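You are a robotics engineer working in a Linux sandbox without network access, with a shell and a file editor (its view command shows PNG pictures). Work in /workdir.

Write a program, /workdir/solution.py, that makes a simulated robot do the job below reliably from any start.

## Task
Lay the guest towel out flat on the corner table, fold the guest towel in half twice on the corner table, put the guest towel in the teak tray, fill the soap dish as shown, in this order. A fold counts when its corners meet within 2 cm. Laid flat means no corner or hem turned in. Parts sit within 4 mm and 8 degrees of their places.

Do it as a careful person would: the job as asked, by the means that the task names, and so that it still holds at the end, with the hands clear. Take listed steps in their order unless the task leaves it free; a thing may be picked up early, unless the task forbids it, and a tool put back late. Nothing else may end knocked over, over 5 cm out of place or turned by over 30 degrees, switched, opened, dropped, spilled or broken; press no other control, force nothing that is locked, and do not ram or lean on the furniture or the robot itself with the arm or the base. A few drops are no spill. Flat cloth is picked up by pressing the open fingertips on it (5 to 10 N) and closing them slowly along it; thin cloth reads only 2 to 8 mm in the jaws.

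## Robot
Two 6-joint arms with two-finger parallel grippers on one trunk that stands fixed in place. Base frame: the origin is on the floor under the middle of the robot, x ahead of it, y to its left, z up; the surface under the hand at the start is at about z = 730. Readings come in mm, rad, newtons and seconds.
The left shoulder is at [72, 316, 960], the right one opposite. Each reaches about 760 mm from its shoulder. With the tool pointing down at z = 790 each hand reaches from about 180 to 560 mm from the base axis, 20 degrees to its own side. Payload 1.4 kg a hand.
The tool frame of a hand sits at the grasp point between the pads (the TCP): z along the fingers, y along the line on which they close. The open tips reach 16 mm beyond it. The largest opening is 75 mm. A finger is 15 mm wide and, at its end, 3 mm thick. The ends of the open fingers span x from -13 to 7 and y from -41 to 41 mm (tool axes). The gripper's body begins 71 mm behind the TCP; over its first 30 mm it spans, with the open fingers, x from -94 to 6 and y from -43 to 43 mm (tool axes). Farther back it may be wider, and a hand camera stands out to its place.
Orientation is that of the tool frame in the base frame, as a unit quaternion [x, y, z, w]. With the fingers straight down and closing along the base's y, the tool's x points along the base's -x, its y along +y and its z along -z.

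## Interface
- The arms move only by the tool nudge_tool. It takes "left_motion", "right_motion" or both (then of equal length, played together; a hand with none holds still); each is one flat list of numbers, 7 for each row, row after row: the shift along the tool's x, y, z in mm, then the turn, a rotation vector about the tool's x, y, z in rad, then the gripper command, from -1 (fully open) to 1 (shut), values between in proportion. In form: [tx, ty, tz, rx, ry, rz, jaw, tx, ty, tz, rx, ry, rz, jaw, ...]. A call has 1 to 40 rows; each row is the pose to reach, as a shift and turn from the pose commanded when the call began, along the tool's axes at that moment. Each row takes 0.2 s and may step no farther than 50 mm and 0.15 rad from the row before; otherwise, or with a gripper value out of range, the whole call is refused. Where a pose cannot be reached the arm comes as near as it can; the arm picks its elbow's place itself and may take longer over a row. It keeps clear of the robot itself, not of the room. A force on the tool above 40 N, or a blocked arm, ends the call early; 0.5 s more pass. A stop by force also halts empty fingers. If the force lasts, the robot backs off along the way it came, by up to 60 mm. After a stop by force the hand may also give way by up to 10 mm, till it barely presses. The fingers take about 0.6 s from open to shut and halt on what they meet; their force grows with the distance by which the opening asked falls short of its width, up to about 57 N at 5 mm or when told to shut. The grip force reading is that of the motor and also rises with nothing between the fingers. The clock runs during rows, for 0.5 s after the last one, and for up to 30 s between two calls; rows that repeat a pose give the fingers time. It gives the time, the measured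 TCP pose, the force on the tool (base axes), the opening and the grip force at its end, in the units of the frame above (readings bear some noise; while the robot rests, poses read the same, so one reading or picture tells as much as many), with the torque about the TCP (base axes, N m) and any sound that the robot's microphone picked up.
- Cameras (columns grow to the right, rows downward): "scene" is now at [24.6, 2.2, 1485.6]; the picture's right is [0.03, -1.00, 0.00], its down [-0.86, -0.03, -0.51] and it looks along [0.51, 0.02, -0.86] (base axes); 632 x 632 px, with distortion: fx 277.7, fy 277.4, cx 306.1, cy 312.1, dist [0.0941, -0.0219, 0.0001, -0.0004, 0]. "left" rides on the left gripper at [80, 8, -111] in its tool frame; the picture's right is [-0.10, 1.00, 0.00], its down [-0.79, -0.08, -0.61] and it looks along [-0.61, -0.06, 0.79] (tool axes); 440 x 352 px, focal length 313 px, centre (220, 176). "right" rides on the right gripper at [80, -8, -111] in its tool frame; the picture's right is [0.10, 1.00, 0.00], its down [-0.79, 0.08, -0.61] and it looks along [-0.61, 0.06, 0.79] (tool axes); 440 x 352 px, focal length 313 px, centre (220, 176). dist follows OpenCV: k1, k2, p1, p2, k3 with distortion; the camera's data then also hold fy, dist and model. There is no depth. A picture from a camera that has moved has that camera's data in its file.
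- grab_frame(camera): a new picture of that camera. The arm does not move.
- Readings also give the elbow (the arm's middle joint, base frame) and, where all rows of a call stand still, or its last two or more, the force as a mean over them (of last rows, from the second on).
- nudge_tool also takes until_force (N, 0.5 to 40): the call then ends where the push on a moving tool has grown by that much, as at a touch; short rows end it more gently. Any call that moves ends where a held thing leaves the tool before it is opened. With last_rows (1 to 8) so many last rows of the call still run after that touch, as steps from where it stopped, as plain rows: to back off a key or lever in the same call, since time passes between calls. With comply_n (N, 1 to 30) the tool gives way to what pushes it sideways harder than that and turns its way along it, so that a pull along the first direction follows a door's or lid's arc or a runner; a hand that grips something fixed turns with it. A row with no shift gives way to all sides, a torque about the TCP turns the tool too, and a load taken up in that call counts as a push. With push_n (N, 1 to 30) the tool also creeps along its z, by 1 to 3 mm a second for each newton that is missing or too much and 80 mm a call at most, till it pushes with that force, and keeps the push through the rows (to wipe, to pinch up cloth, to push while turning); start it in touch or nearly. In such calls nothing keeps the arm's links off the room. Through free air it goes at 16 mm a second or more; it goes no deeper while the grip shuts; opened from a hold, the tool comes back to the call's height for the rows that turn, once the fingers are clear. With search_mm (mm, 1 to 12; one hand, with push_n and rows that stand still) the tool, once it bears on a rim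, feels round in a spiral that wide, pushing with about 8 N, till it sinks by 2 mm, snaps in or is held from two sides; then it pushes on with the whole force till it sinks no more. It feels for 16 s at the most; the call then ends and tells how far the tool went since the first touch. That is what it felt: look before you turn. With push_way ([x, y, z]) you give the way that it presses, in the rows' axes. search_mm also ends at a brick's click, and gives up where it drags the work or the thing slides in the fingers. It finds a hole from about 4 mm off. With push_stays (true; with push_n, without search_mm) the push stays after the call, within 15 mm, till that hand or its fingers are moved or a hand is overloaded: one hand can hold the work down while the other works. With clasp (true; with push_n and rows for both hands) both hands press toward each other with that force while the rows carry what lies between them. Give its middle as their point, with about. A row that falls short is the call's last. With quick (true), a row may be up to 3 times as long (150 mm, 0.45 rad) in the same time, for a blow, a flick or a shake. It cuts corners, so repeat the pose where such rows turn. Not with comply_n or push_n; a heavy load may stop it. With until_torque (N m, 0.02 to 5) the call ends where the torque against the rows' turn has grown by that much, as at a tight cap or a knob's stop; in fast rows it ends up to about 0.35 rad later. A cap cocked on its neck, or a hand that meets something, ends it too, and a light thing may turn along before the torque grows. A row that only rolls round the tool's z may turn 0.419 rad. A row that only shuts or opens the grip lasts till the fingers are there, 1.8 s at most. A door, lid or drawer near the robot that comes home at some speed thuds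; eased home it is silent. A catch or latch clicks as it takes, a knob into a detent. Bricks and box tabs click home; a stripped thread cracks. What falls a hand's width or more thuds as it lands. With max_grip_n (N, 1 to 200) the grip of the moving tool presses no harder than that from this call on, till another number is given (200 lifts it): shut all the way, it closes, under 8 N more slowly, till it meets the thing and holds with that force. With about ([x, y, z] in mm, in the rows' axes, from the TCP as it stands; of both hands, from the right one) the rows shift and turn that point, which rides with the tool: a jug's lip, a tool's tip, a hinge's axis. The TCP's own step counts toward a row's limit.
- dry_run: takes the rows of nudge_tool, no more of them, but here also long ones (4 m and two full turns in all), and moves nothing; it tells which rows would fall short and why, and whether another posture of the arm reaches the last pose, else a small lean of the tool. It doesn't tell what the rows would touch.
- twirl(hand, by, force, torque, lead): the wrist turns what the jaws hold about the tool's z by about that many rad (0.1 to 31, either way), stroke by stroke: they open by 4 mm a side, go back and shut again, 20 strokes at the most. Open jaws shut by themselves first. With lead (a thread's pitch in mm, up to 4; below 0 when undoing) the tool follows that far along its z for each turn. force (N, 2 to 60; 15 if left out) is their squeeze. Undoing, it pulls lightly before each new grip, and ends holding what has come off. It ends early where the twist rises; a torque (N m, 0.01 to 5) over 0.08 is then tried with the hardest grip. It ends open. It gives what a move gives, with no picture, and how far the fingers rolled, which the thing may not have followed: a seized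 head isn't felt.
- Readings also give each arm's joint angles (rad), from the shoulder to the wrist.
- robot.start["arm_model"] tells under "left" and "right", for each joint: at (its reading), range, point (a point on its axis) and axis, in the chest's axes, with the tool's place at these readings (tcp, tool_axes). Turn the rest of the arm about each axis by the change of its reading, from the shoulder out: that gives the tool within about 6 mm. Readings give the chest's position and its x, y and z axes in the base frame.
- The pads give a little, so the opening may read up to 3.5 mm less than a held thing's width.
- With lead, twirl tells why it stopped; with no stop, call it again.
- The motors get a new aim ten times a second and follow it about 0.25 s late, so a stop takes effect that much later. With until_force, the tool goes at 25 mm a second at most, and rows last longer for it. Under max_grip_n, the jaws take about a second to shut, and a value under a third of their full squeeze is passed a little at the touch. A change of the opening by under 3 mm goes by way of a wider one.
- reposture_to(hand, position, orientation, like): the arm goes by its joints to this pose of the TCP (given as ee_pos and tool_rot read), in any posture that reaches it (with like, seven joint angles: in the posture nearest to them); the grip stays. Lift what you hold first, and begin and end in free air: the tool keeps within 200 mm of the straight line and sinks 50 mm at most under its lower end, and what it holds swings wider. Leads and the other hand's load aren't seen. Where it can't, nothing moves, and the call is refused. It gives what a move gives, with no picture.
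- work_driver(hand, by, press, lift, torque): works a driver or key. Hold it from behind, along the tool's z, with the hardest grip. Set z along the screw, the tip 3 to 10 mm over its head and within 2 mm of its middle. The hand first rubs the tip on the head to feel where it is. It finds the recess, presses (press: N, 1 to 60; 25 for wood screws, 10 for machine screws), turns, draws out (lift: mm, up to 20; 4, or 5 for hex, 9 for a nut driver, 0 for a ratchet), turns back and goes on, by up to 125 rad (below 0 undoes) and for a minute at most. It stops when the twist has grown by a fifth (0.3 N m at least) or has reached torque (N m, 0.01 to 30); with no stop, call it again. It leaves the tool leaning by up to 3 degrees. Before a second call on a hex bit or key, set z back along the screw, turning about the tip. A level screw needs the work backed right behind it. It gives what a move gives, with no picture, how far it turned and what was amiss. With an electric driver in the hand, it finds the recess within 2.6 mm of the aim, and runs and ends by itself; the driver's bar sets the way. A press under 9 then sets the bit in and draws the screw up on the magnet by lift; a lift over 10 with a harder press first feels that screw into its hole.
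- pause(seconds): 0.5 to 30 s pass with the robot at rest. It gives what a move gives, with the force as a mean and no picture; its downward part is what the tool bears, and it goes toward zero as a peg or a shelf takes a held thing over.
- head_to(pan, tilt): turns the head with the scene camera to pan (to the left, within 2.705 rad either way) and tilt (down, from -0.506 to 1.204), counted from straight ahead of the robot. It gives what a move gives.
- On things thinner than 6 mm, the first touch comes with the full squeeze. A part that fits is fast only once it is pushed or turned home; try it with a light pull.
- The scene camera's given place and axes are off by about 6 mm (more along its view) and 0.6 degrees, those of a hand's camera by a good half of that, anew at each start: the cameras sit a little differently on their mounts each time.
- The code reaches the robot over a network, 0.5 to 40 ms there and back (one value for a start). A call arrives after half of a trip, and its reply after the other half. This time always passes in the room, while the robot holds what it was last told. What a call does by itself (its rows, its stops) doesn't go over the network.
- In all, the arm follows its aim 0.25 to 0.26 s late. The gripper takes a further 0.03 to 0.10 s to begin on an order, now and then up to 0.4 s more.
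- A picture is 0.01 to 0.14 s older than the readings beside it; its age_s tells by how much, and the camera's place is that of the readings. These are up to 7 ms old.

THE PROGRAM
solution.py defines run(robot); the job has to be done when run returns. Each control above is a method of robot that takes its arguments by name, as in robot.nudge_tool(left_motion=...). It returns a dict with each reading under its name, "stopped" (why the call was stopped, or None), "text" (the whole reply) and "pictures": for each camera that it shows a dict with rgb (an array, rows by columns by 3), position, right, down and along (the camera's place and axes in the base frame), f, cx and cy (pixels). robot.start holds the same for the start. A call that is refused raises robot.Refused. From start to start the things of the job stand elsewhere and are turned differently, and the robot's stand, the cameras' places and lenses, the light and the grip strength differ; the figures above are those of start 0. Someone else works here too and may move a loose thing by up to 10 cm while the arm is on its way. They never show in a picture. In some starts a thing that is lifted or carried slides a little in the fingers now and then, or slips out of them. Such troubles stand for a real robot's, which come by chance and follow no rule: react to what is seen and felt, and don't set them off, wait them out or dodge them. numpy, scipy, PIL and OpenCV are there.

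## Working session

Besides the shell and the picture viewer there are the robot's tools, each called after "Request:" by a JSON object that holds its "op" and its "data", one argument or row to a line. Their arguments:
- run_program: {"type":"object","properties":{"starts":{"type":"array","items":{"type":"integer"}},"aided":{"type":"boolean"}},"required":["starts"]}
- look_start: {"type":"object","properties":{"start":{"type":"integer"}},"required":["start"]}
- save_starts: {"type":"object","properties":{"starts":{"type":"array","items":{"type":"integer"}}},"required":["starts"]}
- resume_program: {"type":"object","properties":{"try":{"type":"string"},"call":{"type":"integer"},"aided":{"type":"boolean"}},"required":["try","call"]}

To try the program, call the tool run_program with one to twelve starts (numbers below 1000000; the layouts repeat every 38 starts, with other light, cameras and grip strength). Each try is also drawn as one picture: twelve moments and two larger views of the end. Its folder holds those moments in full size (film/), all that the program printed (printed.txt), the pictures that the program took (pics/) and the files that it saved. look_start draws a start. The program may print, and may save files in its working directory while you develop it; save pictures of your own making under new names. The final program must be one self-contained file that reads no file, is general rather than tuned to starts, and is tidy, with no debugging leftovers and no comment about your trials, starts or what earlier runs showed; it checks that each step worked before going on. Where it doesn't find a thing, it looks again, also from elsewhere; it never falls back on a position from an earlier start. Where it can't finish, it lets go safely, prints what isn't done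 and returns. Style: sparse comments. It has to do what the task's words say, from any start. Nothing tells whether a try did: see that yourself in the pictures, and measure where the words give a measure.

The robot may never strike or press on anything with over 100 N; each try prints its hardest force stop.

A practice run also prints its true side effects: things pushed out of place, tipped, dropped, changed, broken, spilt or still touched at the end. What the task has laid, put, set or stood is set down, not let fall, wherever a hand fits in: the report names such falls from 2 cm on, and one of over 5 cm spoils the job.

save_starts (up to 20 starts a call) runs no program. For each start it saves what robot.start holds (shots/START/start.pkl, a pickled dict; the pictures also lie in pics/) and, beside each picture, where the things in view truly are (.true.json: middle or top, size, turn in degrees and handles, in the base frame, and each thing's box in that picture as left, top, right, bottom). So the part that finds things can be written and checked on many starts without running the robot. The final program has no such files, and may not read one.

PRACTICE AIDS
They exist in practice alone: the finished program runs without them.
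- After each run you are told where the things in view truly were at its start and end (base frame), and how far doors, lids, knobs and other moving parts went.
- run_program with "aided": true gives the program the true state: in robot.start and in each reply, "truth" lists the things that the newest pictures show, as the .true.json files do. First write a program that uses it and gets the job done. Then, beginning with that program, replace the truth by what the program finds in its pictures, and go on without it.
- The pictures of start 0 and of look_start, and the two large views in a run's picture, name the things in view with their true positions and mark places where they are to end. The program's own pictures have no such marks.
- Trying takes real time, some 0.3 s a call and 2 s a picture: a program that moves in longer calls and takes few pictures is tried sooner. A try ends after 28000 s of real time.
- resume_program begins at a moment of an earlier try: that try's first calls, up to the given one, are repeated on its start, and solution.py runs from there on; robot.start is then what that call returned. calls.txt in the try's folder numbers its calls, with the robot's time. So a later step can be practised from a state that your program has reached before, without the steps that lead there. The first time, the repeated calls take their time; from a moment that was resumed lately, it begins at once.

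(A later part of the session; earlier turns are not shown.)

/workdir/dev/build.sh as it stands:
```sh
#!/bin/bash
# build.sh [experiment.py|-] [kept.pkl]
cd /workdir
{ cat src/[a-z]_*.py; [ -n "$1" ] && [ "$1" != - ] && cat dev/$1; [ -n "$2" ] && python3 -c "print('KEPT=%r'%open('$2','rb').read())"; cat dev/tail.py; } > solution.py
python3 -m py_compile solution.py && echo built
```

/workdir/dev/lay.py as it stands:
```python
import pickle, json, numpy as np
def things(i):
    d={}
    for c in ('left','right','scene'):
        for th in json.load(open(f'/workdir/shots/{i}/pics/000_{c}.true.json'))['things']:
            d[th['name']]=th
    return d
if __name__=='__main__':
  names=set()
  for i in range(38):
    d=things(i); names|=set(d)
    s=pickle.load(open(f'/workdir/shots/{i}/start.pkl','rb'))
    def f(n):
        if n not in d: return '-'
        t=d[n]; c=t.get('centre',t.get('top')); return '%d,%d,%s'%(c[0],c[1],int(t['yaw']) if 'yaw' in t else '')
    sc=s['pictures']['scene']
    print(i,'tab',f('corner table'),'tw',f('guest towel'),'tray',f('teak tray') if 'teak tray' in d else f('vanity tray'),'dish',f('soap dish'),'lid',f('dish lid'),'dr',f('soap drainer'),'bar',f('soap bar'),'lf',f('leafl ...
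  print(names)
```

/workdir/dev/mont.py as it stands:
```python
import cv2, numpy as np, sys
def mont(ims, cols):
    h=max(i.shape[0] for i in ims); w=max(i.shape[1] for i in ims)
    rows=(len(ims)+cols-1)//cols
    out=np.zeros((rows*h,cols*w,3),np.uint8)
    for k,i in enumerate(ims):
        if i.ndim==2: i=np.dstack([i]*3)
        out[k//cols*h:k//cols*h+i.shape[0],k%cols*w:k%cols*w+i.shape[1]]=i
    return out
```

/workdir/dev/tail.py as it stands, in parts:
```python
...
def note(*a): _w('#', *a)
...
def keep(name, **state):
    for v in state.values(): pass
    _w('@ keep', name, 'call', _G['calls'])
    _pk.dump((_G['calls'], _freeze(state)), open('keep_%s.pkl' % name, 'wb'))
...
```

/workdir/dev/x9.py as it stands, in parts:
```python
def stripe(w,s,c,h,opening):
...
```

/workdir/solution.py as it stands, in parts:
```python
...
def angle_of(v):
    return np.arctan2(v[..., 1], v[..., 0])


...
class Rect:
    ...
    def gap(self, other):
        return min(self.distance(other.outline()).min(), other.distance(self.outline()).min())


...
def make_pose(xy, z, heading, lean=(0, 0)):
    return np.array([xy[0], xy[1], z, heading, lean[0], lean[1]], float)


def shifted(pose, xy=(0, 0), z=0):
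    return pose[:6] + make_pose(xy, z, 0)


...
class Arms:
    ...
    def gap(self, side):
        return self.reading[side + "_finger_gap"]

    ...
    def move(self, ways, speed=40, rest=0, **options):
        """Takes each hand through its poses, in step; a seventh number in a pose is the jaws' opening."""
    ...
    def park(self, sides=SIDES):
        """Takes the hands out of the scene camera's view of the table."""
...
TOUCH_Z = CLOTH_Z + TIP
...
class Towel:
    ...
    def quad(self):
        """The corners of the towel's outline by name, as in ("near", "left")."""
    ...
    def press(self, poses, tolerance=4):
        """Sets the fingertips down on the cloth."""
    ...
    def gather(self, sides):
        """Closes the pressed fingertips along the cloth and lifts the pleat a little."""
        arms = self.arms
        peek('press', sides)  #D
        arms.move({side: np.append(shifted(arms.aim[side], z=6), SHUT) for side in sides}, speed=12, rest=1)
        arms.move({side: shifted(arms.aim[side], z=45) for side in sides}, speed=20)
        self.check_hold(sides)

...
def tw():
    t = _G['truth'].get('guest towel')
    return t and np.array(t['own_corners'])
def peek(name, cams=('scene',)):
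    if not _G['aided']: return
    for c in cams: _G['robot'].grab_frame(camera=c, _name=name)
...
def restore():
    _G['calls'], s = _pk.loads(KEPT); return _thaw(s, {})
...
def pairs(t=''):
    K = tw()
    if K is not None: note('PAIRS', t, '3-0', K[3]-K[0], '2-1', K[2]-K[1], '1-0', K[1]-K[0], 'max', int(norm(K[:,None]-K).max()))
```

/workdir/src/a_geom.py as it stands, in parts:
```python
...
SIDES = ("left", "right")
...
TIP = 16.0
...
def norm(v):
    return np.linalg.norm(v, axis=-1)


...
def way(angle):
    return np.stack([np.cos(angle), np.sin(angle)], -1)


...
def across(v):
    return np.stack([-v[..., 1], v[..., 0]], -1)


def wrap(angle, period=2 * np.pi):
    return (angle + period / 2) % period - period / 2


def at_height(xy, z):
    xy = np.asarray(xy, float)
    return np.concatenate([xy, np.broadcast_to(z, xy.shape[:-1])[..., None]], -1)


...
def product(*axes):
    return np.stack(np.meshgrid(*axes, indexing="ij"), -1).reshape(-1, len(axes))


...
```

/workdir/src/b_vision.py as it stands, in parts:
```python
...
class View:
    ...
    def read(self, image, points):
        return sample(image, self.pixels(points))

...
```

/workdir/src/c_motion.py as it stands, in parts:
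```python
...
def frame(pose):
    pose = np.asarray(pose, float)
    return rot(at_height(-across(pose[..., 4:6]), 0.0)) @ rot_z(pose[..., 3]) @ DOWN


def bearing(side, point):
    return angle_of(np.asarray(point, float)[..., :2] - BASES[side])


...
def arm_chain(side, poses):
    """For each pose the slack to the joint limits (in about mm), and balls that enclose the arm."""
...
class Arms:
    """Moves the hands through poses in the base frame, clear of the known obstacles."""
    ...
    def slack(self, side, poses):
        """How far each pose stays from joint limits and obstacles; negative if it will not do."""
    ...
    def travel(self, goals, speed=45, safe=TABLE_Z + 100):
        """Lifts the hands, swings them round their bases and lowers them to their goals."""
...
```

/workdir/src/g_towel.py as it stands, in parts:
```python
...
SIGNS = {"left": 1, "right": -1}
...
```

View /workdir/start0/pics/000_scene.png

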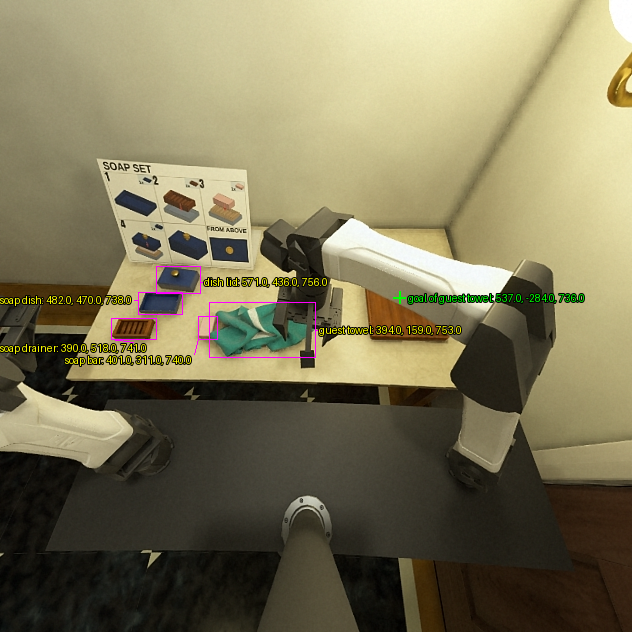

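```bash
cd /workdir; ls runs/030_start17 runs/020_start17 | head -100; cat dev/sh.py dev/load.py; cat shots/17/pics/000_scene.true.json 2>/dev/null | head -120; ls shots
```

```text
runs/020_start17:
calls.txt
film
film.png
keep_edge.pkl
keep_flat.pkl
keep_half.pkl
keep_heap.pkl
keep_quarter.pkl
log.txt
p001_s.pkl
p002_s.pkl
p003_l.pkl
p004_l.pkl
p005_l.pkl
p006_r.pkl
p007_r.pkl
p008_r.pkl
p009_s.pkl
p010_s.pkl
p011_s.pkl
p012_r.pkl
p013_r_press.pkl
p014_s_hang.pkl
p015_s.pkl
p016_l.pkl
p017_l_press.pkl
p018_s_diag.pkl
p019_s.pkl
p020_l.pkl
p021_l_press.pkl
p022_s_edge.pkl
p023_s_laid.pkl
p024_l_free.pkl
p025_r_free.pkl
p026_s.pkl
p027_l.pkl
p028_r.pkl
p029_l.pkl
p030_r.pkl
p031_l_press.pkl
p032_r_press.pkl
p033_s_up.pkl
p034_s_down.pkl
p035_l_end.pkl
p036_s_half.pkl
p037_s.pkl
p038_r.pkl
p039_r_press.pkl
p040_r_held.pkl
p041_s_up.pkl
p042_s_down.pkl
p043_s_quarter.pkl
p044_r_end.pkl
pics
printed.txt
solution.py

runs/030_start17:
calls.txt
film
film.png
log.txt
p001_s.pkl
p002_r.pkl
p003_r_press.pkl
p004_s_held.pkl
p005_s_up.pkl
p006_s_   down.pkl
p007_s_up.pkl
p008_s_   down.pkl
p009_s_up.pkl
p010_s_   down.pkl
p011_s_up.pkl
p012_s_   down.pkl
p013_s_up.pkl
p014_s_   down.pkl
p015_s_up.pkl
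p016_s_   down.pkl
p017_s_q.pkl
p018_r_press.pkl
p019_s_held.pkl
p020_s_lift.pkl
p021_r_lift.pkl
p022_s_set.pkl
p023_s_t.pkl
pics
printed.txt
solution.py
# sh.py cols run:pattern[:mode] ...   mode: t(top) T(top fine) r(raw) h(raw half) c(scene crop)
exec(open('/workdir/dev/load.py').read())
ims=[]
for a in sys.argv[2:]:
    run,pat,mode=(a.split(':')+['t'])[:3]
    for f in sorted(set(f for q in pat.split(',') for f in pics(run,q))):
        p=pic(f)[0]; m=mode if 'dist' in p or mode in 'rh' else 'r'
        im={'t':lambda:topim(p),'T':lambda:topim(p,size=(600,400),step=1.4),'s':lambda:topim(p,size=(760,520),step=3),'r':lambda:bgr(p['rgb']),'h':lambda:cv2.resize(bgr(p['rgb']),None,fx=.6,fy=.6,interpolation=cv2.INTER_AREA),'c':lambda:bgr(p['rgb'][130:430,120:500])}[m]()
        ims.append(label(im,f.split('start')[1][:-4]))
save(ims,int(sys.argv[1]))
import glob, pickle, time, sys
for _f in sorted(glob.glob('/workdir/src/[a-z]_*.py')): exec(compile(open(_f).read(),_f,'exec'))
from mont import mont
from lay import things as true_things
np.set_printoptions(precision=1,suppress=True,linewidth=170)
NAMES={'tray':'teak tray','dish':'soap dish','lid':'dish lid','drainer':'soap drainer','bar':'soap bar'}
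def poly(im,uv,c=(0,0,255),closed=True): cv2.polylines(im,[np.round(np.asarray(uv)*16).astype(np.int32)],closed,c,1,cv2.LINE_AA,4)
def label(im,t): cv2.putText(im,str(t),(3,14),0,0.5,(0,0,255),1); return im
def bgr(a): return np.ascontiguousarray(np.clip(a,0,255)[...,::-1].astype(np.uint8))
def save(ims,c): cv2.imwrite('/workdir/v/s.png',mont(ims,c))
def pic(path):
    p,t,l=pickle.load(open(path,'rb')); p['rgb']=cv2.imdecode(p['rgb'],-1); return p,{x['name']:x for x in t or []},l
def pics(run,pat): return sorted(glob.glob('/workdir/runs/%s/p*%s*.pkl'%(run if '_' in run else run+'_*',pat)))
def topim(p,c=None,size=(760,520),step=2,z=733):
    v=View(p)
    if c is None:
        g=Grid(Rect((480,-100),0,(700,1400)),5); m=v.chart(v.colours['teal'],g,z)>.5; c=g.points[m].mean(0) if m.any() else (450,0)
    g=Grid(Rect(c,-np.pi/2,size),step); return bgr(v.chart(np.float32(p['rgb']),g,z))[::-1].copy()
def handview(p,l,s='left',mount=np.zeros(3),tilt=(0,0)):
    r=pose_of(s,l[s+'_ee_pos'],Rotation.from_quat(l[s+'_tool_rot']).as_matrix()); o=way(bearing(s,r))
    return HandView(p,r+np.r_[0,0,0,0,o*tilt[0]+across(o)*tilt[1]],r,l[s+'_finger_gap'],np.array(mount))
def f1(a): return '['+' '.join('%.1f'%x for x in a)+']'
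def drawpart(im,v,name,place):
    P,_,W=edge_points(name,place,v.eye,12)
    for u in v.pixels(P[W>0.1]): cv2.circle(im,tuple(np.round(u*16).astype(int)),5,(0,0,255),-1,cv2.LINE_AA,4)
    return im
def retilt(v,t):
    h=v.hand+np.r_[0,0,0,0,t]; R=frame(h)@frame(v.hand).T; v.eye=h[:3]+R@(v.eye-h[:3]); v.axes=R@v.axes; v.hand=h
{"time_s": 0.0, "things": [{"name": "guest towel", "centre": [376.0, 196.0, 753.0], "corners": [[420.0, 320.0, 733.0], [285.0, 263.0, 740.0], [409.0, 27.0, 733.0], [436.0, 64.0, 739.0]], "top_z": 820.0, "own_corners": [[378.0, 302.0, 733.0], [349.0, 139.0, 733.0], [409.0, 27.0, 733.0], [420.0, 320.0, 733.0]], "lies_open": 0.23, "box": [214, 290, 320, 343]}, {"name": "corner table", "top": [495.0, 80.0, 730.0], "size": [1130.0, 590.0], "yaw": -90.0}, {"name": "vanity tray", "top": [439.0, -254.0, 736.0], "size": [208.0, 308.0], "yaw": -74.0}, {"name": "soap drainer", "centre": [289.0, 532.0, 741.0], "size": [96.0, 56.0, 22.0], "yaw": 136.0, "tilt": 0, "foot_top_z": [730.0, 752.0], "box": [115, 312, 161, 348]}, {"name": "soap bar", "centre": [341.0, 408.0, 740.0], "size": [68.0, 40.0, 21.0], "yaw": -4.0, "tilt": 0, "foot_top_z": [730.0, 751.0], "box": [178, 307, 200, 331]}, {"name": "dish lid", "centre": [541.0, 511.0, 756.0], "size": [107.0, 67.0, 53.0], "yaw": -94.0, "tilt": 0, "foot_top_z": [730.0, 783.0], "box": [165, 247, 200, 275]}, {"name": "soap dish", "centre": [432.0, 470.0, 738.0], "size": [107.0, 67.0, 17.0], "yaw": -90.0, "tilt": 0, "foot_top_z": [730.0, 747.0], "box": [157, 278, 201, 304]}, {"name": "teak tray", "centre": [439.0, -254.0, 744.0], "size": [220.0, 320.0, 28.0], "yaw": -74.0, "tilt": 0, "foot_top_z": [730.0, 758.0], "box": [366, 278, 446, 377]}]}0
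1
10
11
12
13
14
15
16
17
18
19
2
20
21
22
23
24
25
26
27
28
29
3
30
31
32
33
34
35
36
37
4
5
6
7
8
9
```

```bash
cd /workdir; cat dev/t_site.py dev/x10.py | head -80; tail -32 runs/020_start17/log.txt | cut -c1-220 | head -14; cat dev/lay.py; cat dev/x7.py
```

```text
exec(open('load.py').read())
class B: pass
for s in range(38):
    v=View(pickle.load(open(f'../shots/{s}/start.pkl','rb'))['pictures']['scene']); T=true_things(s); b=B()
    if 'soap dish' in T: b.table=Rect(np.array(T['soap dish']['centre'][:2])+[63,-390],0,TABLE_SIZE)
    else: b.table=find_table(v)
    b.card=find_card(v,b.table); b.things={n:Rect(T[N]['centre'],np.radians(T[N]['yaw']+90*(n=='tray')),SIZES[n]) for n,N in NAMES.items() if N in T}
    b.things.setdefault('dish',Rect(b.table.world((-63,390)),b.table.yaw+np.pi/2,SIZES['dish'])); b.things.setdefault('tray',Rect(b.table.world((-40,-300)),b.table.yaw,SIZES['tray']))
    site=choose_site(b); c=site.corners()
    print(s,site.centre.astype(int),b.table.local(site.centre).round().astype(int),int(norm(c[0]-BASES['left'])),int(norm(c[1]-BASES['right'])),' '.join('%s%d'%(n[:2],site.gap(r)) for n,r in b.things.items() if site.gap(r)<CLEARANCE),end=' | ' if s%2==0 else '\n')
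def pp(t):
    peek(t); K=tw(); pairs(t); print(t,'3-0',K[3]-K[0],'2-1',K[2]-K[1],'1-0',K[1]-K[0],'max',int(norm(K[:,None]-K).max()))
def lowtip(xy,z,h,d,lean,op):
    "pose with the lower fingertip at xy,z; fingers point along d"
    st=make_pose((0,0),0,h,lean*d); up=at_height(d*np.cos(lean),np.sin(lean))
    return np.r_[at_height(xy,z)-TIP*frame(st)[:,2]+up*(op/2+3),st[3:],op]
def experiment(robot):
    S=restore(); w=S['w']; a=w.arms; b=w.bench; site=w.site
    s='right'; OP=50; LEAN=.85
    Q,o=w.quad(); n,f=Q['near',s].tip,Q['far',s].tip; h=angle_of(f-n); u=across(way(h)); mid=(n+f)/2+15*way(h)
    OP=64; a.travel({s:np.append(make_pose(mid+35*u,TOUCH_Z+35,h),OP)}); v=b.look(s)
    c=fit_corner(v,Q['far',s],27,z=738); note(c.tip-f,c.fit); mid+=c.tip-f
    w.press({s:make_pose(mid+(OP/2+6)*u,TOUCH_Z-4,h)},1.5); w.gather([s]); peek('d',[s]); print(a.gap(s)); pp('held')
    p0=mid
    a.move({s:[make_pose(p0+60*u,900,h,0*u),make_pose(p0+10*u,980,h,0*u)]},speed=20,rest=2); pp('up')
    K=tw(); end=K[K[:,2]<750].mean(0); d=(end[:2]-p0)@u; note('d',d)
    st=make_pose((0,0),0,h,-0.2*u)
    way_=[tips_at(p0+x*u,st,z) for x,z in ((d-230,190),(d-130,110),(d-88,50),(d-78,32))]
    note(a.slack(s,np.array(way_)))
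    a.move({s:way_},speed=20,rest=2); pp('down'); peek('down',[s])
    a.grip([s],75,speed=12); peek('open',[s]); pp('open')
    a.move({s:[shifted(a.aim[s],50*u,0),shifted(a.aim[s],110*u,-5),shifted(a.aim[s],110*u,80)]},speed=15); peek('out',[s])
    a.park(); pp('q')
97 t167  l n9 [376.8 337.9 773.1] [-90  -3 -29] F [-1  0  1] g 75.1
98 pic p035_l_end
99 t174  l n27 [ 331.2  486.3 1210. ] [34 68 46] F [ 1 -1  0] g 75.1 r n27 [ 388.6 -301.5 1207.9] [ 0 85  0] F [1 0 2] g 59.7
100 pic p036_s_half [[434,267,733],[439,-218,733],[446,-218,738],[427,268,739]] 0.5 746.0
# PAIRS half 3-0 [-7.  1.  6.] 2-1 [7. 0. 5.] 1-0 [   5. -485.    0.] max 486
@ keep half call 100
101 pic p037_s [[434,267,733],[439,-218,733],[446,-218,738],[427,268,739]] 0.5 746.0
102 t178  r n18 [370.7  22.5 779.4] [1 0 0] F [-6 -4  1] g 69.7
103 pic p038_r
# stripe -8.75 2.86 0.5
104 t179  r n2 [366.3  15.  768.3] [ 4 -1  0] F [ 2  3 -1] g 69.7
105 t180  r n1 [367.8  15.6 769. ] [ 4 -1  0] F [-2 -2  0] g 69.7
106 t181  r n1 [369.   14.4 768.5] [ 4 -1  0] F [-6 -4  1] g 69.7
107 t182  r n4 [370.1  16.1 753.9] [4 0 0] F [-2 -1  7] g 69.7
import pickle, json, numpy as np
def things(i):
    d={}
    for c in ('left','right','scene'):
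        for th in json.load(open(f'/workdir/shots/{i}/pics/000_{c}.true.json'))['things']:
            d[th['name']]=th
    return d
if __name__=='__main__':
  names=set()
  for i in range(38):
    d=things(i); names|=set(d)
    s=pickle.load(open(f'/workdir/shots/{i}/start.pkl','rb'))
    def f(n):
        if n not in d: return '-'
        t=d[n]; c=t.get('centre',t.get('top')); return '%d,%d,%s'%(c[0],c[1],int(t['yaw']) if 'yaw' in t else '')
    sc=s['pictures']['scene']
    print(i,'tab',f('corner table'),'tw',f('guest towel'),'tray',f('teak tray') if 'teak tray' in d else f('vanity tray'),'dish',f('soap dish'),'lid',f('dish lid'),'dr',f('soap drainer'),'bar',f('soap bar'),'lf',f('leaflet'),'f%d'%sc['f'],s['head pan, tilt'],sc['rgb'].shape[0])
  print(names)
def experiment(robot):
    b=Bench(robot); b.survey(); a=b.arms; d=b.things['dish']; s='left'
    P,c=a.stance(s,at_height(d.centre,815),d.yaw+np.array([0,np.pi]))
    a.travel({s:P}); b.look(s)
    for k,m in ((0,35),(1,35),(2,20),(3,.3)):
        for sg in (1,-1):
            Q=P.copy(); Q[k]+=sg*m
            a.move({s:Q},speed=15,rest=1); b.look(s); a.move({s:P},speed=15,rest=1); b.look(s)
    for n in ('drainer','bar','lid'):
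        d=b.things[n]; z=730+16+25+SIZES[n][2]+20*(n=='lid')
        P,c=a.stance(s,at_height(d.centre,z),d.yaw+np.arange(8 if n=='lid' else 2)*np.pi/(4 if n=='lid' else 1))
        if np.isfinite(c): a.travel({s:P}); robot.grab_frame(camera=s,_name=n)
```

```bash
cd /workdir/dev; python3 - <<'E'
import json,numpy as np
for s in range(38):
    T={t['name']:t for t in json.load(open(f'../shots/{s}/pics/000_scene.true.json'))['things']}
    t=T['corner table']; y=np.radians(t['yaw']+90); y=(y+np.pi/2)%np.pi-np.pi/2
    A=np.array([[np.cos(y),np.sin(y)],[-np.sin(y),np.cos(y)]]); c=A@t['top'][:2]
    f=lambda n:(A@T[n]['centre'][:2]).round().astype(int).tolist()
    print(s,'yaw',round(np.degrees(y)),'near',int(c[0]-295),'right',int(c[1]-565),'tray',f('teak tray'),int((T['teak tray']['yaw']-t['yaw']+90)%180-90),'dish',f('soap dish'))
E
```

```text
Traceback (most recent call last):
  File "<stdin>", line 7, in <module>
  File "<stdin>", line 6, in <lambda>
KeyError: 'teak tray'
```

```bash
cd /workdir/dev; python3 - <<'E'
exec(open('load.py').read())
for s in range(38):
    T=true_things(s)
    if 'soap dish' not in T or 'teak tray' not in T: print(s,'-',end=' | '); continue
    c=np.array(T['soap dish']['centre'][:2])+[63,-390]; t=T['teak tray']
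    print(s,'n',int(c[0]-295),'r',int(c[1]-565),'tray',*np.array(t['centre'][:2]).astype(int),int(t['yaw']%180-90),end=' | ' if s%3<2 else '\n')
E
python3 sh.py 3 030:017_s_q:T 030:018,021:r 020_start17:040,044:r 020_start17:036:T
```

```text
0 - | 1 n 250 r -585 tray 481 -325 11 | 2 n 200 r -735 tray 424 -401 1
3 - | 4 n 250 r -785 tray 538 -448 1 | 5 n 250 r -685 tray 463 -462 2
6 - | 7 n 250 r -635 tray 481 -434 -1 | 8 n 250 r -685 tray 532 -402 -13
9 - | 10 n 200 r -635 tray 441 -382 -11 | 11 - | 12 n 200 r -735 tray 411 -462 -7 | 13 n 200 r -585 tray 449 -269 -4 | 14 - | 15 n 250 r -635 tray 473 -321 12 | 16 - | 17 n 200 r -485 tray 439 -254 16
18 - | 19 - | 20 - | 21 n 150 r -685 tray 378 -411 7 | 22 n 300 r -535 tray 549 -238 16 | 23 - | 24 n 300 r -585 tray 522 -286 -8 | 25 - | 26 - | 27 n 200 r -635 tray 429 -407 -8 | 28 - | 29 n 250 r -685 tray 445 -349 2
30 - | 31 n 200 r -935 tray 508 -659 -20 | 32 n 200 r -735 tray 419 -439 -1
33 n 250 r -685 tray 466 -383 1 | 34 n 200 r -635 tray 392 -337 -10 | 35 - | 36 n 200 r -635 tray 459 -412 23 | 37 - | 
```

View /workdir/v/s.png

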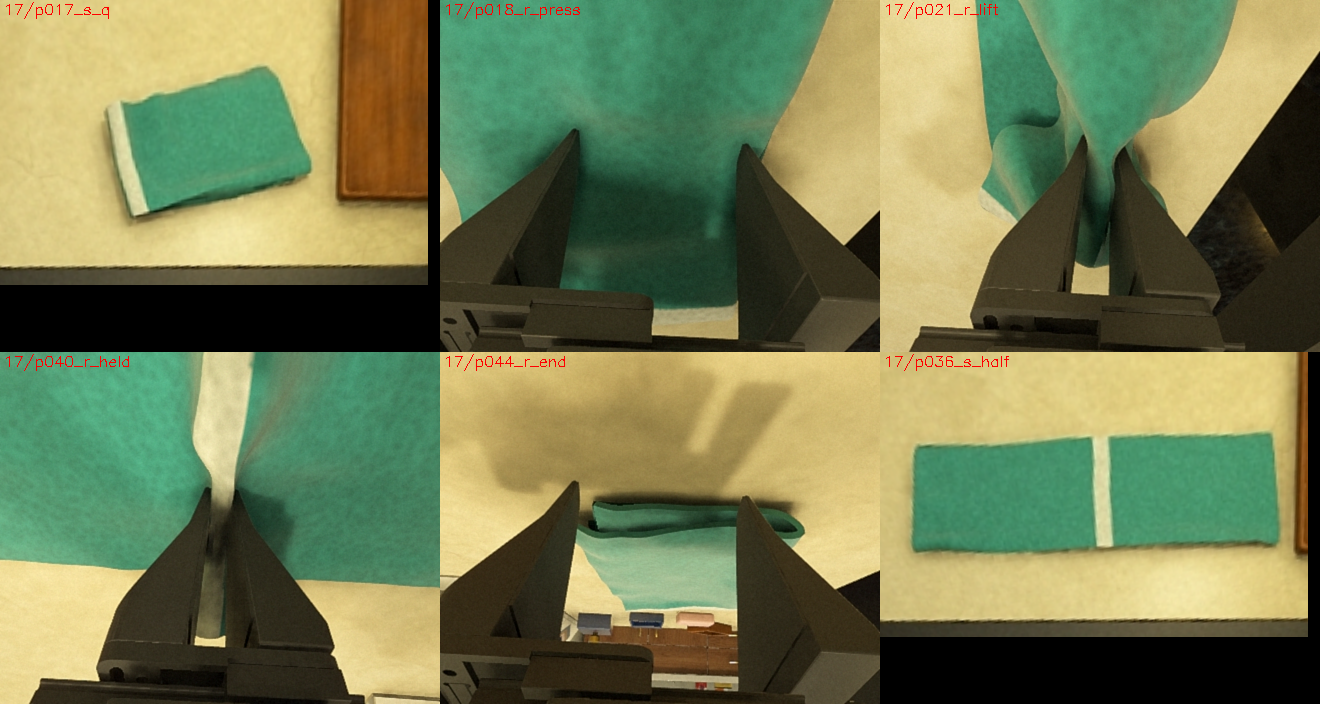

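```bash
cd /workdir/dev; cat > t_pair.py <<'E'
exec(open('load.py').read())
class R: start=pickle.load(open('../shots/17/start.pkl','rb'))
a=Arms(R)
def opts(side,xy,h):
    out=bearing(side,xy); k,ah,asd=product([0,np.pi],np.arange(-.7,.71,.05),[-.1,0,.1]).T
    hd=out+wrap(h+k-out); P=np.column_stack([np.zeros((len(k),3)),hd,way(hd)*ah[:,None]+across(way(hd))*asd[:,None]])
    P[:,:3]=at_height(xy,735.)-TIP*frame(P)[:,:,2]; ok=a.slack(side,P)>0
    return P[ok],ah[ok]
def best(p,q,h):
    res=[]
    for s,t in (SIDES,SIDES[::-1]):
        (P,u),(Q,v)=opts(s,p,h),opts(t,q,h)
        if not len(P) or not len(Q): continue
        _,A,r=arm_chain(s,P); _,B,_=arm_chain(t,Q)
        g=(norm(A[:,None,:,None]-B[None,:,None])-r[:,None]-r).min((2,3))
        c=np.maximum(abs(u)[:,None],abs(v))+.2*(abs(u)[:,None]+abs(v))+np.where(g<6,9,0)
        i,j=np.unravel_index(c.argmin(),c.shape)
        if c[i,j]<9: res.append((c[i,j],'%s h%d %.2f/h%d %.2f'%(s[0],np.degrees(P[i,3]),u[i],np.degrees(Q[j,3]),v[j])))
    return min(res)[1] if res else '-'
for x in (300,350,400,450):
    for y in (-150,0):
        print(x,y,end=': ')
        for deg in (-30,0,30,45):
            h=np.radians(deg); c=np.array([x,y]); print(best(c+55*way(h),c-58*way(h),h),end=' | ')
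        print()
E
python3 t_pair.py
```

```text
300 -150: r h-29 -0.40/h-29 0.35 | r h0 -0.40/h0 0.35 | l h-150 0.35/h29 0.35 | l h-135 0.35/h44 0.35 | 
300 0: r h150 0.35/h-29 0.35 | l h0 -0.40/h0 0.35 | l h-150 0.35/h29 0.35 | l h-134 0.35/h45 0.35 | 
350 -150: r h-29 -0.40/h-29 0.35 | r h0 -0.40/h0 0.35 | l h-150 0.35/h30 0.35 | l h-134 0.35/h45 0.35 | 
350 0: r h150 0.35/h-29 0.35 | l h0 -0.25/h0 0.55 | l h-150 0.35/h29 0.35 | l h-134 0.35/h45 0.35 | 
400 -150: r h-30 -0.40/h-30 0.35 | r h0 -0.30/h-180 -0.50 | - | - | 
400 0: r h-29 -0.35/h-29 0.45 | - | l h29 -0.35/h29 0.45 | l h-135 0.35/h45 0.35 | 
450 -150: r h-29 -0.25/h-30 0.55 | r h0 0.35/h-180 -0.65 | - | - | 
450 0: l h-29 0.35/h149 -0.50 | - | r h29 0.35/h-149 -0.50 | l h-135 0.35/h45 0.35 | 
```

```bash
cd /workdir/dev; sed -n 1,10p x9.py > x11.py; cat >> x11.py <<'E'
def pp(t):
    peek(t); K=tw(); pairs(t); print(t,'3-0',(K[3]-K[0])[:2],'2-1',(K[2]-K[1])[:2],'1-0',K[1]-K[0],'max',int(norm((K[:,None]-K)[...,:2 if K[:,2].max()<765 else 3]).max()))
def opts(a,side,xy,h):
    out=bearing(side,xy); k,ah,asd=product([0,np.pi],np.arange(-.7,.71,.05),[0]).T
    hd=out+wrap(h+k-out); P=np.column_stack([np.zeros((len(k),3)),hd,way(hd)*ah[:,None]+across(way(hd))*asd[:,None]])
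    P[:,:3]=at_height(xy,729.)-TIP*frame(P)[:,:,2]; ok=a.slack(side,P)>0
    return P[ok],ah[ok]
def best(a,p,q,h,m=2):
    res=[]
    for s,t in (SIDES,SIDES[::-1]):
        (P,u),(Q,v)=opts(a,s,p,h),opts(a,t,q,h)
        if not len(P) or not len(Q): continue
        _,A,r=arm_chain(s,P); _,B,_=arm_chain(t,Q)
        g=(norm(A[:,None,:,None]-B[None,:,None])-r[:,None]-r).min((2,3))
        c=np.maximum(abs(u)[:,None],abs(v))+.2*(abs(u)[:,None]+abs(v))+np.where(g<m,9,0)
        i,j=np.unravel_index(c.argmin(),c.shape)
        if c[i,j]<9: res.append((c[i,j],{s:P[i],t:Q[j]}))
    return min(res,key=lambda r:r[0])[1]
SHORT=[(0,235),(15,205),(60,150),(125,75),(190,0)]
def experiment(robot):
    S=restore(); w=S['w']; a=w.arms; b=w.bench; site=w.site
    OFF=VAR['off']; OP=75
    Q,o=w.quad(); c0=np.mean([q.tip for q in Q.values()],0); h=angle_of(Q['near','left'].tip-Q['near','right'].tip)-np.pi/2
    s='right'; c,hs=stripe(w,s,c0,h,OP); c=c+VAR.get('edge',12.5)*across(way(h)); d=site.axes[1]*VAR.get('dir',1)
    P=make_pose(c+OFF*way(h),TOUCH_Z-4,h); w.press({s:P},1.0); w.gather([s]); print(a.gap(s)); peek('held',[s])
    a.move({s:shifted(P,z=265)},speed=20,rest=2); pp('up'); peek('up',[s])
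    for k in range(2):
        if k: a.move({s:[shifted(P,g*d,z+12) for g,z in SHORT[::-1]]+[shifted(P,z=265)]},speed=25,rest=2)
        a.move({s:[shifted(P,g*d,z+16) for g,z in SHORT]},speed=20,rest=1); pp('down')
    a.move({s:[np.append(shifted(a.aim[s],15*d,5),60),shifted(a.aim[s],35*d,75)]},speed=14); a.park(); pp('q')
E
cat > vb.sh <<'E'
#!/bin/bash
# vb.sh experiment kept "dict args"
cd /workdir; dev/build.sh $1 $2 >/dev/null && echo "VAR=dict($3)" >> solution.py
E
chmod +x vb.sh; ./vb.sh x11.py runs/020_start17/keep_half.pkl "off=45"
```

```text
(no output)
```

Request:
{"op": "resume_program", "data": {
  "try": "020_start17",
  "call": 100,
  "aided": true
}}

```text
start 17: the program ran to its end; ended at 211 s after 22 calls; force stops 0; side effects: none; picture: runs/031_start17/film.png
truly, at the start (base frame, mm): guest towel middle [376.0, 196.0, 753.0], its own corners [[378.0, 302.0, 733.0], [349.0, 139.0, 733.0], [409.0, 27.0, 733.0], [420.0, 320.0, 733.0]], 23% lying open; corner table top [495.0, 80.0, 730.0], turned -90.0 degrees; vanity tray top [439.0, -254.0, 736.0], turned -74.0 degrees; soap drainer middle [289.0, 532.0, 741.0], turned 136.0 degrees; soap bar middle [341.0, 408.0, 740.0], turned -4.0 degrees; dish lid middle [541.0, 511.0, 756.0], turned -94.0 degrees; soap dish middle [432.0, 470.0, 738.0], turned -90.0 degrees; teak tray middle [439.0, -254.0, 744.0], turned -74.0 degrees
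truly, at the end (base frame, mm): guest towel middle [403.0, 131.0, 745.0], its own corners [[487.0, 26.0, 733.0], [467.0, 18.0, 733.0], [500.0, 27.0, 743.0], [490.0, 40.0, 733.0]], 25% lying open; corner table top [495.0, 80.0, 730.0], turned -90.0 degrees; vanity tray top [439.0, -362.0, 736.0], turned -91.0 degrees; soap drainer middle [289.0, 532.0, 741.0], turned 136.0 degrees; soap bar middle [341.0, 408.0, 740.0], turned -4.0 degrees; dish lid middle [541.0, 511.0, 756.0], turned -94.0 degrees
8.1
up 3-0 [-21.  10.] 2-1 [ 26. -19.] 1-0 [-14.  -5. -10.] max 47
down 3-0 [-1. 61.] 2-1 [25. -4.] 1-0 [-15.  -4.  -2.] max 69
down 3-0 [ 2. 14.] 2-1 [33.  8.] 1-0 [-21.  -7.  -1.] max 33
q 3-0 [ 3. 14.] 2-1 [33.  9.] 1-0 [-20.  -8.   0.] max 34
calls 122 sim 211.0 real 141
```

```bash
cd /workdir; python3 dev/sh.py 3 031:press,held,r_up:r 031:s_up,down:c 031:s_q:T; grep -A1 'pic p' runs/031*/log.txt | grep -E 'PAIRS|stripe|\[\['
```

```text
101 pic p001_s [[434,267,733],[439,-218,733],[446,-218,738],[427,268,739]] 0.5 746.0
# stripe -9.0 2.29 0.5
113 pic p005_s_up [[494,16,776],[480,11,766],[506,-8,788],[473,26,781]] 0.08 1019.0
# PAIRS up 3-0 [-21.  10.   5.] 2-1 [ 26. -19.  22.] 1-0 [-14.  -5. -10.] max 47
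116 pic p007_s_down [[485,27,736],[470,23,734],[495,19,753],[484,88,733]] 0.23 786.0
# PAIRS down 3-0 [-1. 61. -3.] 2-1 [25. -4. 19.] 1-0 [-15.  -4.  -2.] max 72
119 pic p008_s_down [[488,25,734],[467,18,733],[500,26,745],[490,39,733]] 0.23 783.0
# PAIRS down 3-0 [ 2. 14. -1.] 2-1 [33.  8. 12.] 1-0 [-21.  -7.  -1.] max 36
122 pic p009_s_q [[487,26,733],[467,18,733],[500,27,743],[490,40,733]] 0.25 772.0
# PAIRS q 3-0 [ 3. 14.  0.] 2-1 [33.  9. 10.] 1-0 [-20.  -8.   0.] max 35
```

View /workdir/v/s.png

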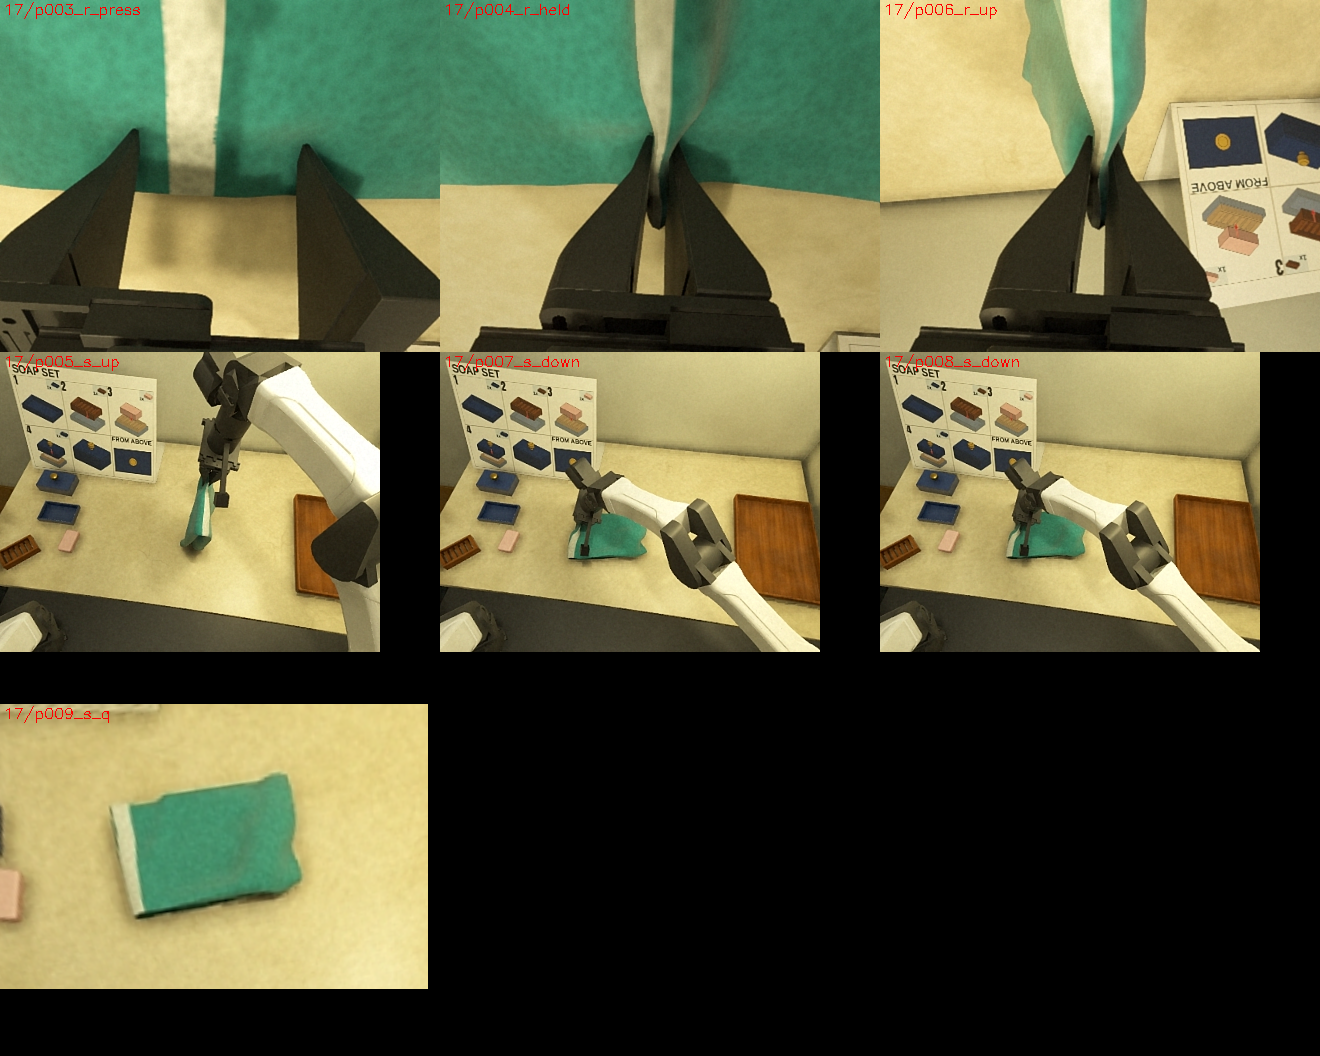

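```bash
cd /workdir/dev; sed -n '1,/^SHORT=/p' x11.py > x12.py; cat >> x12.py <<'E'
def experiment(robot):
    S=restore(); w=S['w']; a=w.arms; b=w.bench; site=w.site
    OP=75
    Q,o=w.quad(); c0=np.mean([q.tip for q in Q.values()],0); h=angle_of(Q['near','left'].tip-Q['near','right'].tip)-np.pi/2
    C={}
    for s in SIDES:
        c,hs=stripe(w,s,c0,h,OP); C[s]=c+12.5*across(way(h)); a.park([s])
    d=site.axes[1]*VAR.get('dir',-1)
    P=best(a,c0+VAR['far']*way(h),c0+VAR['near']*way(h),h); note(P)
    far,near=P; P={s:shifted(p,C[s]-c0) for s,p in P.items()}
    a.travel({near:np.append(shifted(P[near],-20*way(h),25),OP)})
    a.travel({far:np.append(shifted(P[far],SIGNS[far]*150*site.axes[1],30),OP)})
    w.press(P,1.0); w.gather(SIDES); print([a.gap(s) for s in SIDES]); peek('held',SIDES)
    sh=np.array(VAR.get('sh',(-25,0))); P={s:shifted(p,sh) for s,p in P.items()}
    W={s:[shifted(p,g*d,z+16) for g,z in SHORT] for s,p in P.items()}; note([a.slack(s,np.array(W[s])) for s in W])
    a.move({s:shifted(p,z=265) for s,p in P.items()},speed=20,rest=2); pp('up'); peek('up',SIDES)
    for k in range(2):
        if k: a.move({s:W[s][::-1]+[shifted(p,z=265)] for s,p in P.items()},speed=25,rest=2)
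        a.move(W,speed=20,rest=1); pp('down')
    a.move({s:[np.append(shifted(a.aim[s],15*d,5),60),shifted(a.aim[s],35*d,75)] for s in P},speed=14); a.move({far:shifted(a.aim[far],SIGNS[far]*150*site.axes[1])}); a.park([far]); a.park(); pp('q'); keep('q',w=w)
E
./vb.sh x12.py runs/020_start17/keep_half.pkl "far=52,near=-60"
```

```text
(no output)
```

Request:
{"op": "resume_program", "data": {
  "try": "020_start17",
  "call": 100,
  "aided": true
}}

```text
start 17: the program ran to its end; ended at 204 s after 17 calls; force stops 0; side effects: none; picture: runs/032_start17/film.png
truly, at the start (base frame, mm): guest towel middle [376.0, 196.0, 753.0], its own corners [[378.0, 302.0, 733.0], [349.0, 139.0, 733.0], [409.0, 27.0, 733.0], [420.0, 320.0, 733.0]], 23% lying open; corner table top [495.0, 80.0, 730.0], turned -90.0 degrees; vanity tray top [439.0, -254.0, 736.0], turned -74.0 degrees; soap drainer middle [289.0, 532.0, 741.0], turned 136.0 degrees; soap bar middle [341.0, 408.0, 740.0], turned -4.0 degrees; dish lid middle [541.0, 511.0, 756.0], turned -94.0 degrees; soap dish middle [432.0, 470.0, 738.0], turned -90.0 degrees; teak tray middle [439.0, -254.0, 744.0], turned -74.0 degrees
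truly, at the end (base frame, mm): guest towel middle [366.0, 23.0, 736.0], its own corners [[434.0, 267.0, 733.0], [439.0, -218.0, 733.0], [446.0, -218.0, 738.0], [427.0, 268.0, 739.0]], 50% lying open; corner table top [495.0, 80.0, 730.0], turned -90.0 degrees; soap drainer middle [289.0, 532.0, 741.0], turned 136.0 degrees; soap bar middle [341.0, 408.0, 740.0], turned -4.0 degrees; leaflet middle [692.0, 410.0, 863.0], turned -90.0 degrees; teak tray middle [439.0, -362.0, 744.0], turned -91.0 degrees
, line 1110, in experiment
    w.press(P,1.0); w.gather(SIDES); print([a.gap(s) for s in SIDES]); peek('held',SIDES)
                    ~~~~~~~~^^^^^^^
  File "solution.py", line 933, in gather
    self.check_hold(sides)
    ~~~~~~~~~~~~~~~^^^^^^^
  File "solution.py", line 950, in check_hold
    raise Trouble("the towel is not in the fingers")
<run_path>.Trouble: the towel is not in the fingers

calls 117 sim 203.7 real 46
```

```bash
cd /workdir; head -26 runs/032*/log.txt | tail -15| cut -c1-600
```

```text
109 t198  l n18 [419.2 184.2 778.6] [ 1 -9  0] F [1 0 0] g 75.1
110 t199  l n13 [419.  178.9 776.1] [ 1 -9  1] F [-6  1  2] g 75.1 r n13 [303.7  -8.2 875.1] [ 1 55  1] F [0 1 1] g 74.8 !! None ["right hand out of reach, approached as far as the arm can: row 1 (row 1: the arm would meet the robot's body; short by 5.0 mm and 0.087 rad)"]
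111 t200  l n3 [420.1 175.1 772.9] [ 1 -9  1] F [-5  3  1] g 75.1 r n3 [303.6  -8.2 875.1] [ 1 55  1] F [0 0 1] g 74.8 !! None ["right hand out of reach, approached as far as the arm can: row 1 (row 1: the arm would meet the robot's body; short by 6.0 mm and 0.087 rad)"]
112 t200  l n3 [422.1 171.6 768.9] [ 1 -9  1] F [-7  3  1] g 75.1 r n3 [303.6  -8.2 875.1] [ 1 55  1] F [ 0 -1  2] g 74.8 !! None ["right hand out of reach, approached as far as the arm can: row 1 (row 1: the arm would meet the robot's body; short by 6.0 mm and 0.087 rad)"]
113 t201  l n13 [422.8 171.8 767.2] [ 1 -9  1] F [-1  0  0] g 75.1 r n13 [303.6  -8.2 875.1] [ 1 55  1] F [1 0 0] g 74.8 !! None ["right hand out of reach, approached as far as the arm can: row 1 (row 1: the arm would meet the robot's body; short by 8.0 mm and 0.087 rad)"]
114 pic p004_l_press
115 pic p005_r_press
116 t202  l n9 [424.1 171.  767.1] [ 1 -9  1] F [-1  1  0] g 69.9 r n9 [303.6  -8.5 875. ] [ 1 55  1] F [ 0 -1  1] g 69.9 !! None ["right hand out of reach, approached as far as the arm can: row 1 (row 1: the arm would meet the robot's body; short by 1.0 mm and 0.122 rad)"]
117 t204  l n5 [421.5 171.4 806.7] [  1 -10   1] F [ 0 -1 -2] g 0.0 r n5 [304.2  -5.7 920. ] [ 1 49  1] F [2 4 1] g 0.0
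Traceback (most recent call last):
  File "solution.py", line 1181, in run
    try: _main(_G['robot'])
         ~~~~~^^^^^^^^^^^^^
  File "solution.py", line 1110, in experiment
    w.press(P,1.0); w.gather(SIDES); print([a.gap(s) for s in SIDES]); peek('held',SIDES)
```

```bash
cd /workdir; head -11 runs/032*/log.txt | tail -3| cut -c1-900; grep -n "robot's body" runs/0[0-2]*/log.txt runs/0[0-2]*/printed.txt 2>/dev/null | cut -c1-260 | head -5
```

```text
107 t190  r n18 [ 389.9 -298.9 1210.4] [ 0 85  0] F [0 1 1] g 74.8
# {'left': array([422.4,  24.2, 744.9,   0. ,  -0.1,  -0. ]), 'right': array([298.5,  21.4, 741.2,   0. ,   0.7,   0. ])}
108 t194  r n19 [303.7  -8.2 875.5] [ 1 55  1] F [-1 -2  1] g 74.8 !! None ["right hand out of reach, approached as far as the arm can: row 15 (row 15: the arm would meet the robot's body; short by 15.0 mm and 0.157 rad)"]
runs/011_start18/log.txt:6:  !! ["left hand out of reach, approached as far as the arm can: row 3 (row 3: the arm would meet the robot's body; short by 18.0 mm and 0.035 rad)"]
runs/014_start2/log.txt:7:61 t131  l n10 [303.4   8.8 748.4] [-90   1   0] F [-3  3  7] g 45.5 r n10 [ 247.1 -410.5  750. ] [ 0 -6  0] F [ 3  0 15] g 46.2 !! None ["right hand out of reach, approached as far as the arm can: row 9 (row 9: the arm would meet the
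```

```bash
cd /workdir/dev; sed -n '1,/return min(res)/p' t_pair.py > t_pair2.py; cat >> t_pair2.py <<'E'
print('pinch1')
for x in (370,420,470):
    for y in (-200,-100,0,100):
        c=np.array([x,y]); print(x,y,best(c+128*way(0),c-128*way(0),0),'|',best(c+105*way(0),c-128*way(0),0))
print('pinch2')
for x in (350,400,450):
    for y in (-150,0,100):
        c=np.array([x,y]); print(x,y,*[best(c+105*way(h),c-105*way(h),h)+' |' for h in np.radians([90,60,-60])])
E
python3 t_pair2.py; python3 t_site.py | sed -E 's/\] \[[-0-9 ]*\][^|]*/]/g' | tr '\n' '|'
```

```text
pinch1
370 -200 r h0 0.00/h-179 0.20 | r h0 -0.15/h-179 0.20
370 -100 r h0 0.00/h-180 0.20 | r h0 -0.15/h-180 0.20
370 0 l h0 0.15/h0 0.30 | l h0 0.05/h0 0.30
370 100 l h0 0.00/h180 0.20 | l h0 -0.15/h180 0.20
420 -200 r h0 0.05/h-180 0.00 | r h0 0.00/h-180 0.00
420 -100 r h0 0.15/h0 0.00 | r h0 0.05/h0 0.00
420 0 l h0 0.35/h0 0.05 | l h0 0.25/h0 0.30
420 100 l h0 0.15/h0 0.00 | l h0 0.05/h0 0.00
470 -200 r h0 0.25/h-180 -0.10 | r h0 0.15/h-180 -0.15
470 -100 r h0 0.35/h0 0.05 | r h0 0.25/h0 0.15
470 0 l h0 0.55/h0 0.05 | l h0 0.45/h0 0.20
470 100 l h0 0.35/h0 0.05 | l h0 0.25/h0 0.15
pinch2
350 -150 l h-90 0.00/h90 0.00 | l h-120 0.00/h59 0.00 | r h120 0.00/h-59 0.00 |
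350 0 l h-90 0.00/h90 0.00 | l h-119 0.00/h59 0.00 | r h119 0.00/h-59 0.00 |
350 100 l h-90 0.00/h89 0.00 | l h-120 0.00/h59 0.00 | r h120 0.00/h-59 0.00 |
400 -150 l h-89 0.00/h90 0.00 | l h-119 0.00/h60 0.00 | r h119 0.00/h-60 0.00 |
400 0 l h-90 0.00/h90 0.00 | l h-119 0.00/h60 0.00 | r h119 0.00/h-60 0.00 |
400 100 l h-89 0.00/h90 0.00 | l h-120 0.00/h59 0.00 | r h120 0.00/h-60 0.00 |
450 -150 l h-89 0.05/h89 0.00 | - | r h119 0.00/h-59 0.05 |
450 0 l h-89 0.00/h90 0.00 | l h-120 0.00/h59 0.00 | r h120 0.00/h-59 0.00 |
450 100 l h-89 0.00/h89 0.00 | l h-119 0.00/h59 0.00 | r h120 0.00/h-59 0.00 |
0 [425  40]| 1 [425 -35]|2 [ 375 -210]| 3 [375  40]|4 [ 425 -215]| 5 [ 425 -115]|6 [475   0]| 7 [425 -20]|8 [ 425 -145]| 9 [425 -60]|10 [ 375 -110]| 11 [375 -65]|12 [ 375 -165]| 13 [375 -60]|14 [ 346 -229]| 15 [ 425 -110]|16 [476  45]| 17 [375  40]|18 [ 365 -355]| 19 [ 465 -141]|20 [375 -65]| 21 [ 350 -160]|22 [475 -10]| 23 [425  40]|24 [475 -60]| 25 [375   0]|26 [ 375 -110]| 27 [ 375 -110]|28 [ 425 -160]| 29 [ 425 -160]|30 [ 425 -110]| 31 [ 375 -365]|32 [ 375 -210]| 33 [ 425 -160]|34 [375 -65]| 35 [ 425 -260]|36 [375 -80]| 37 [475 -30]|
```

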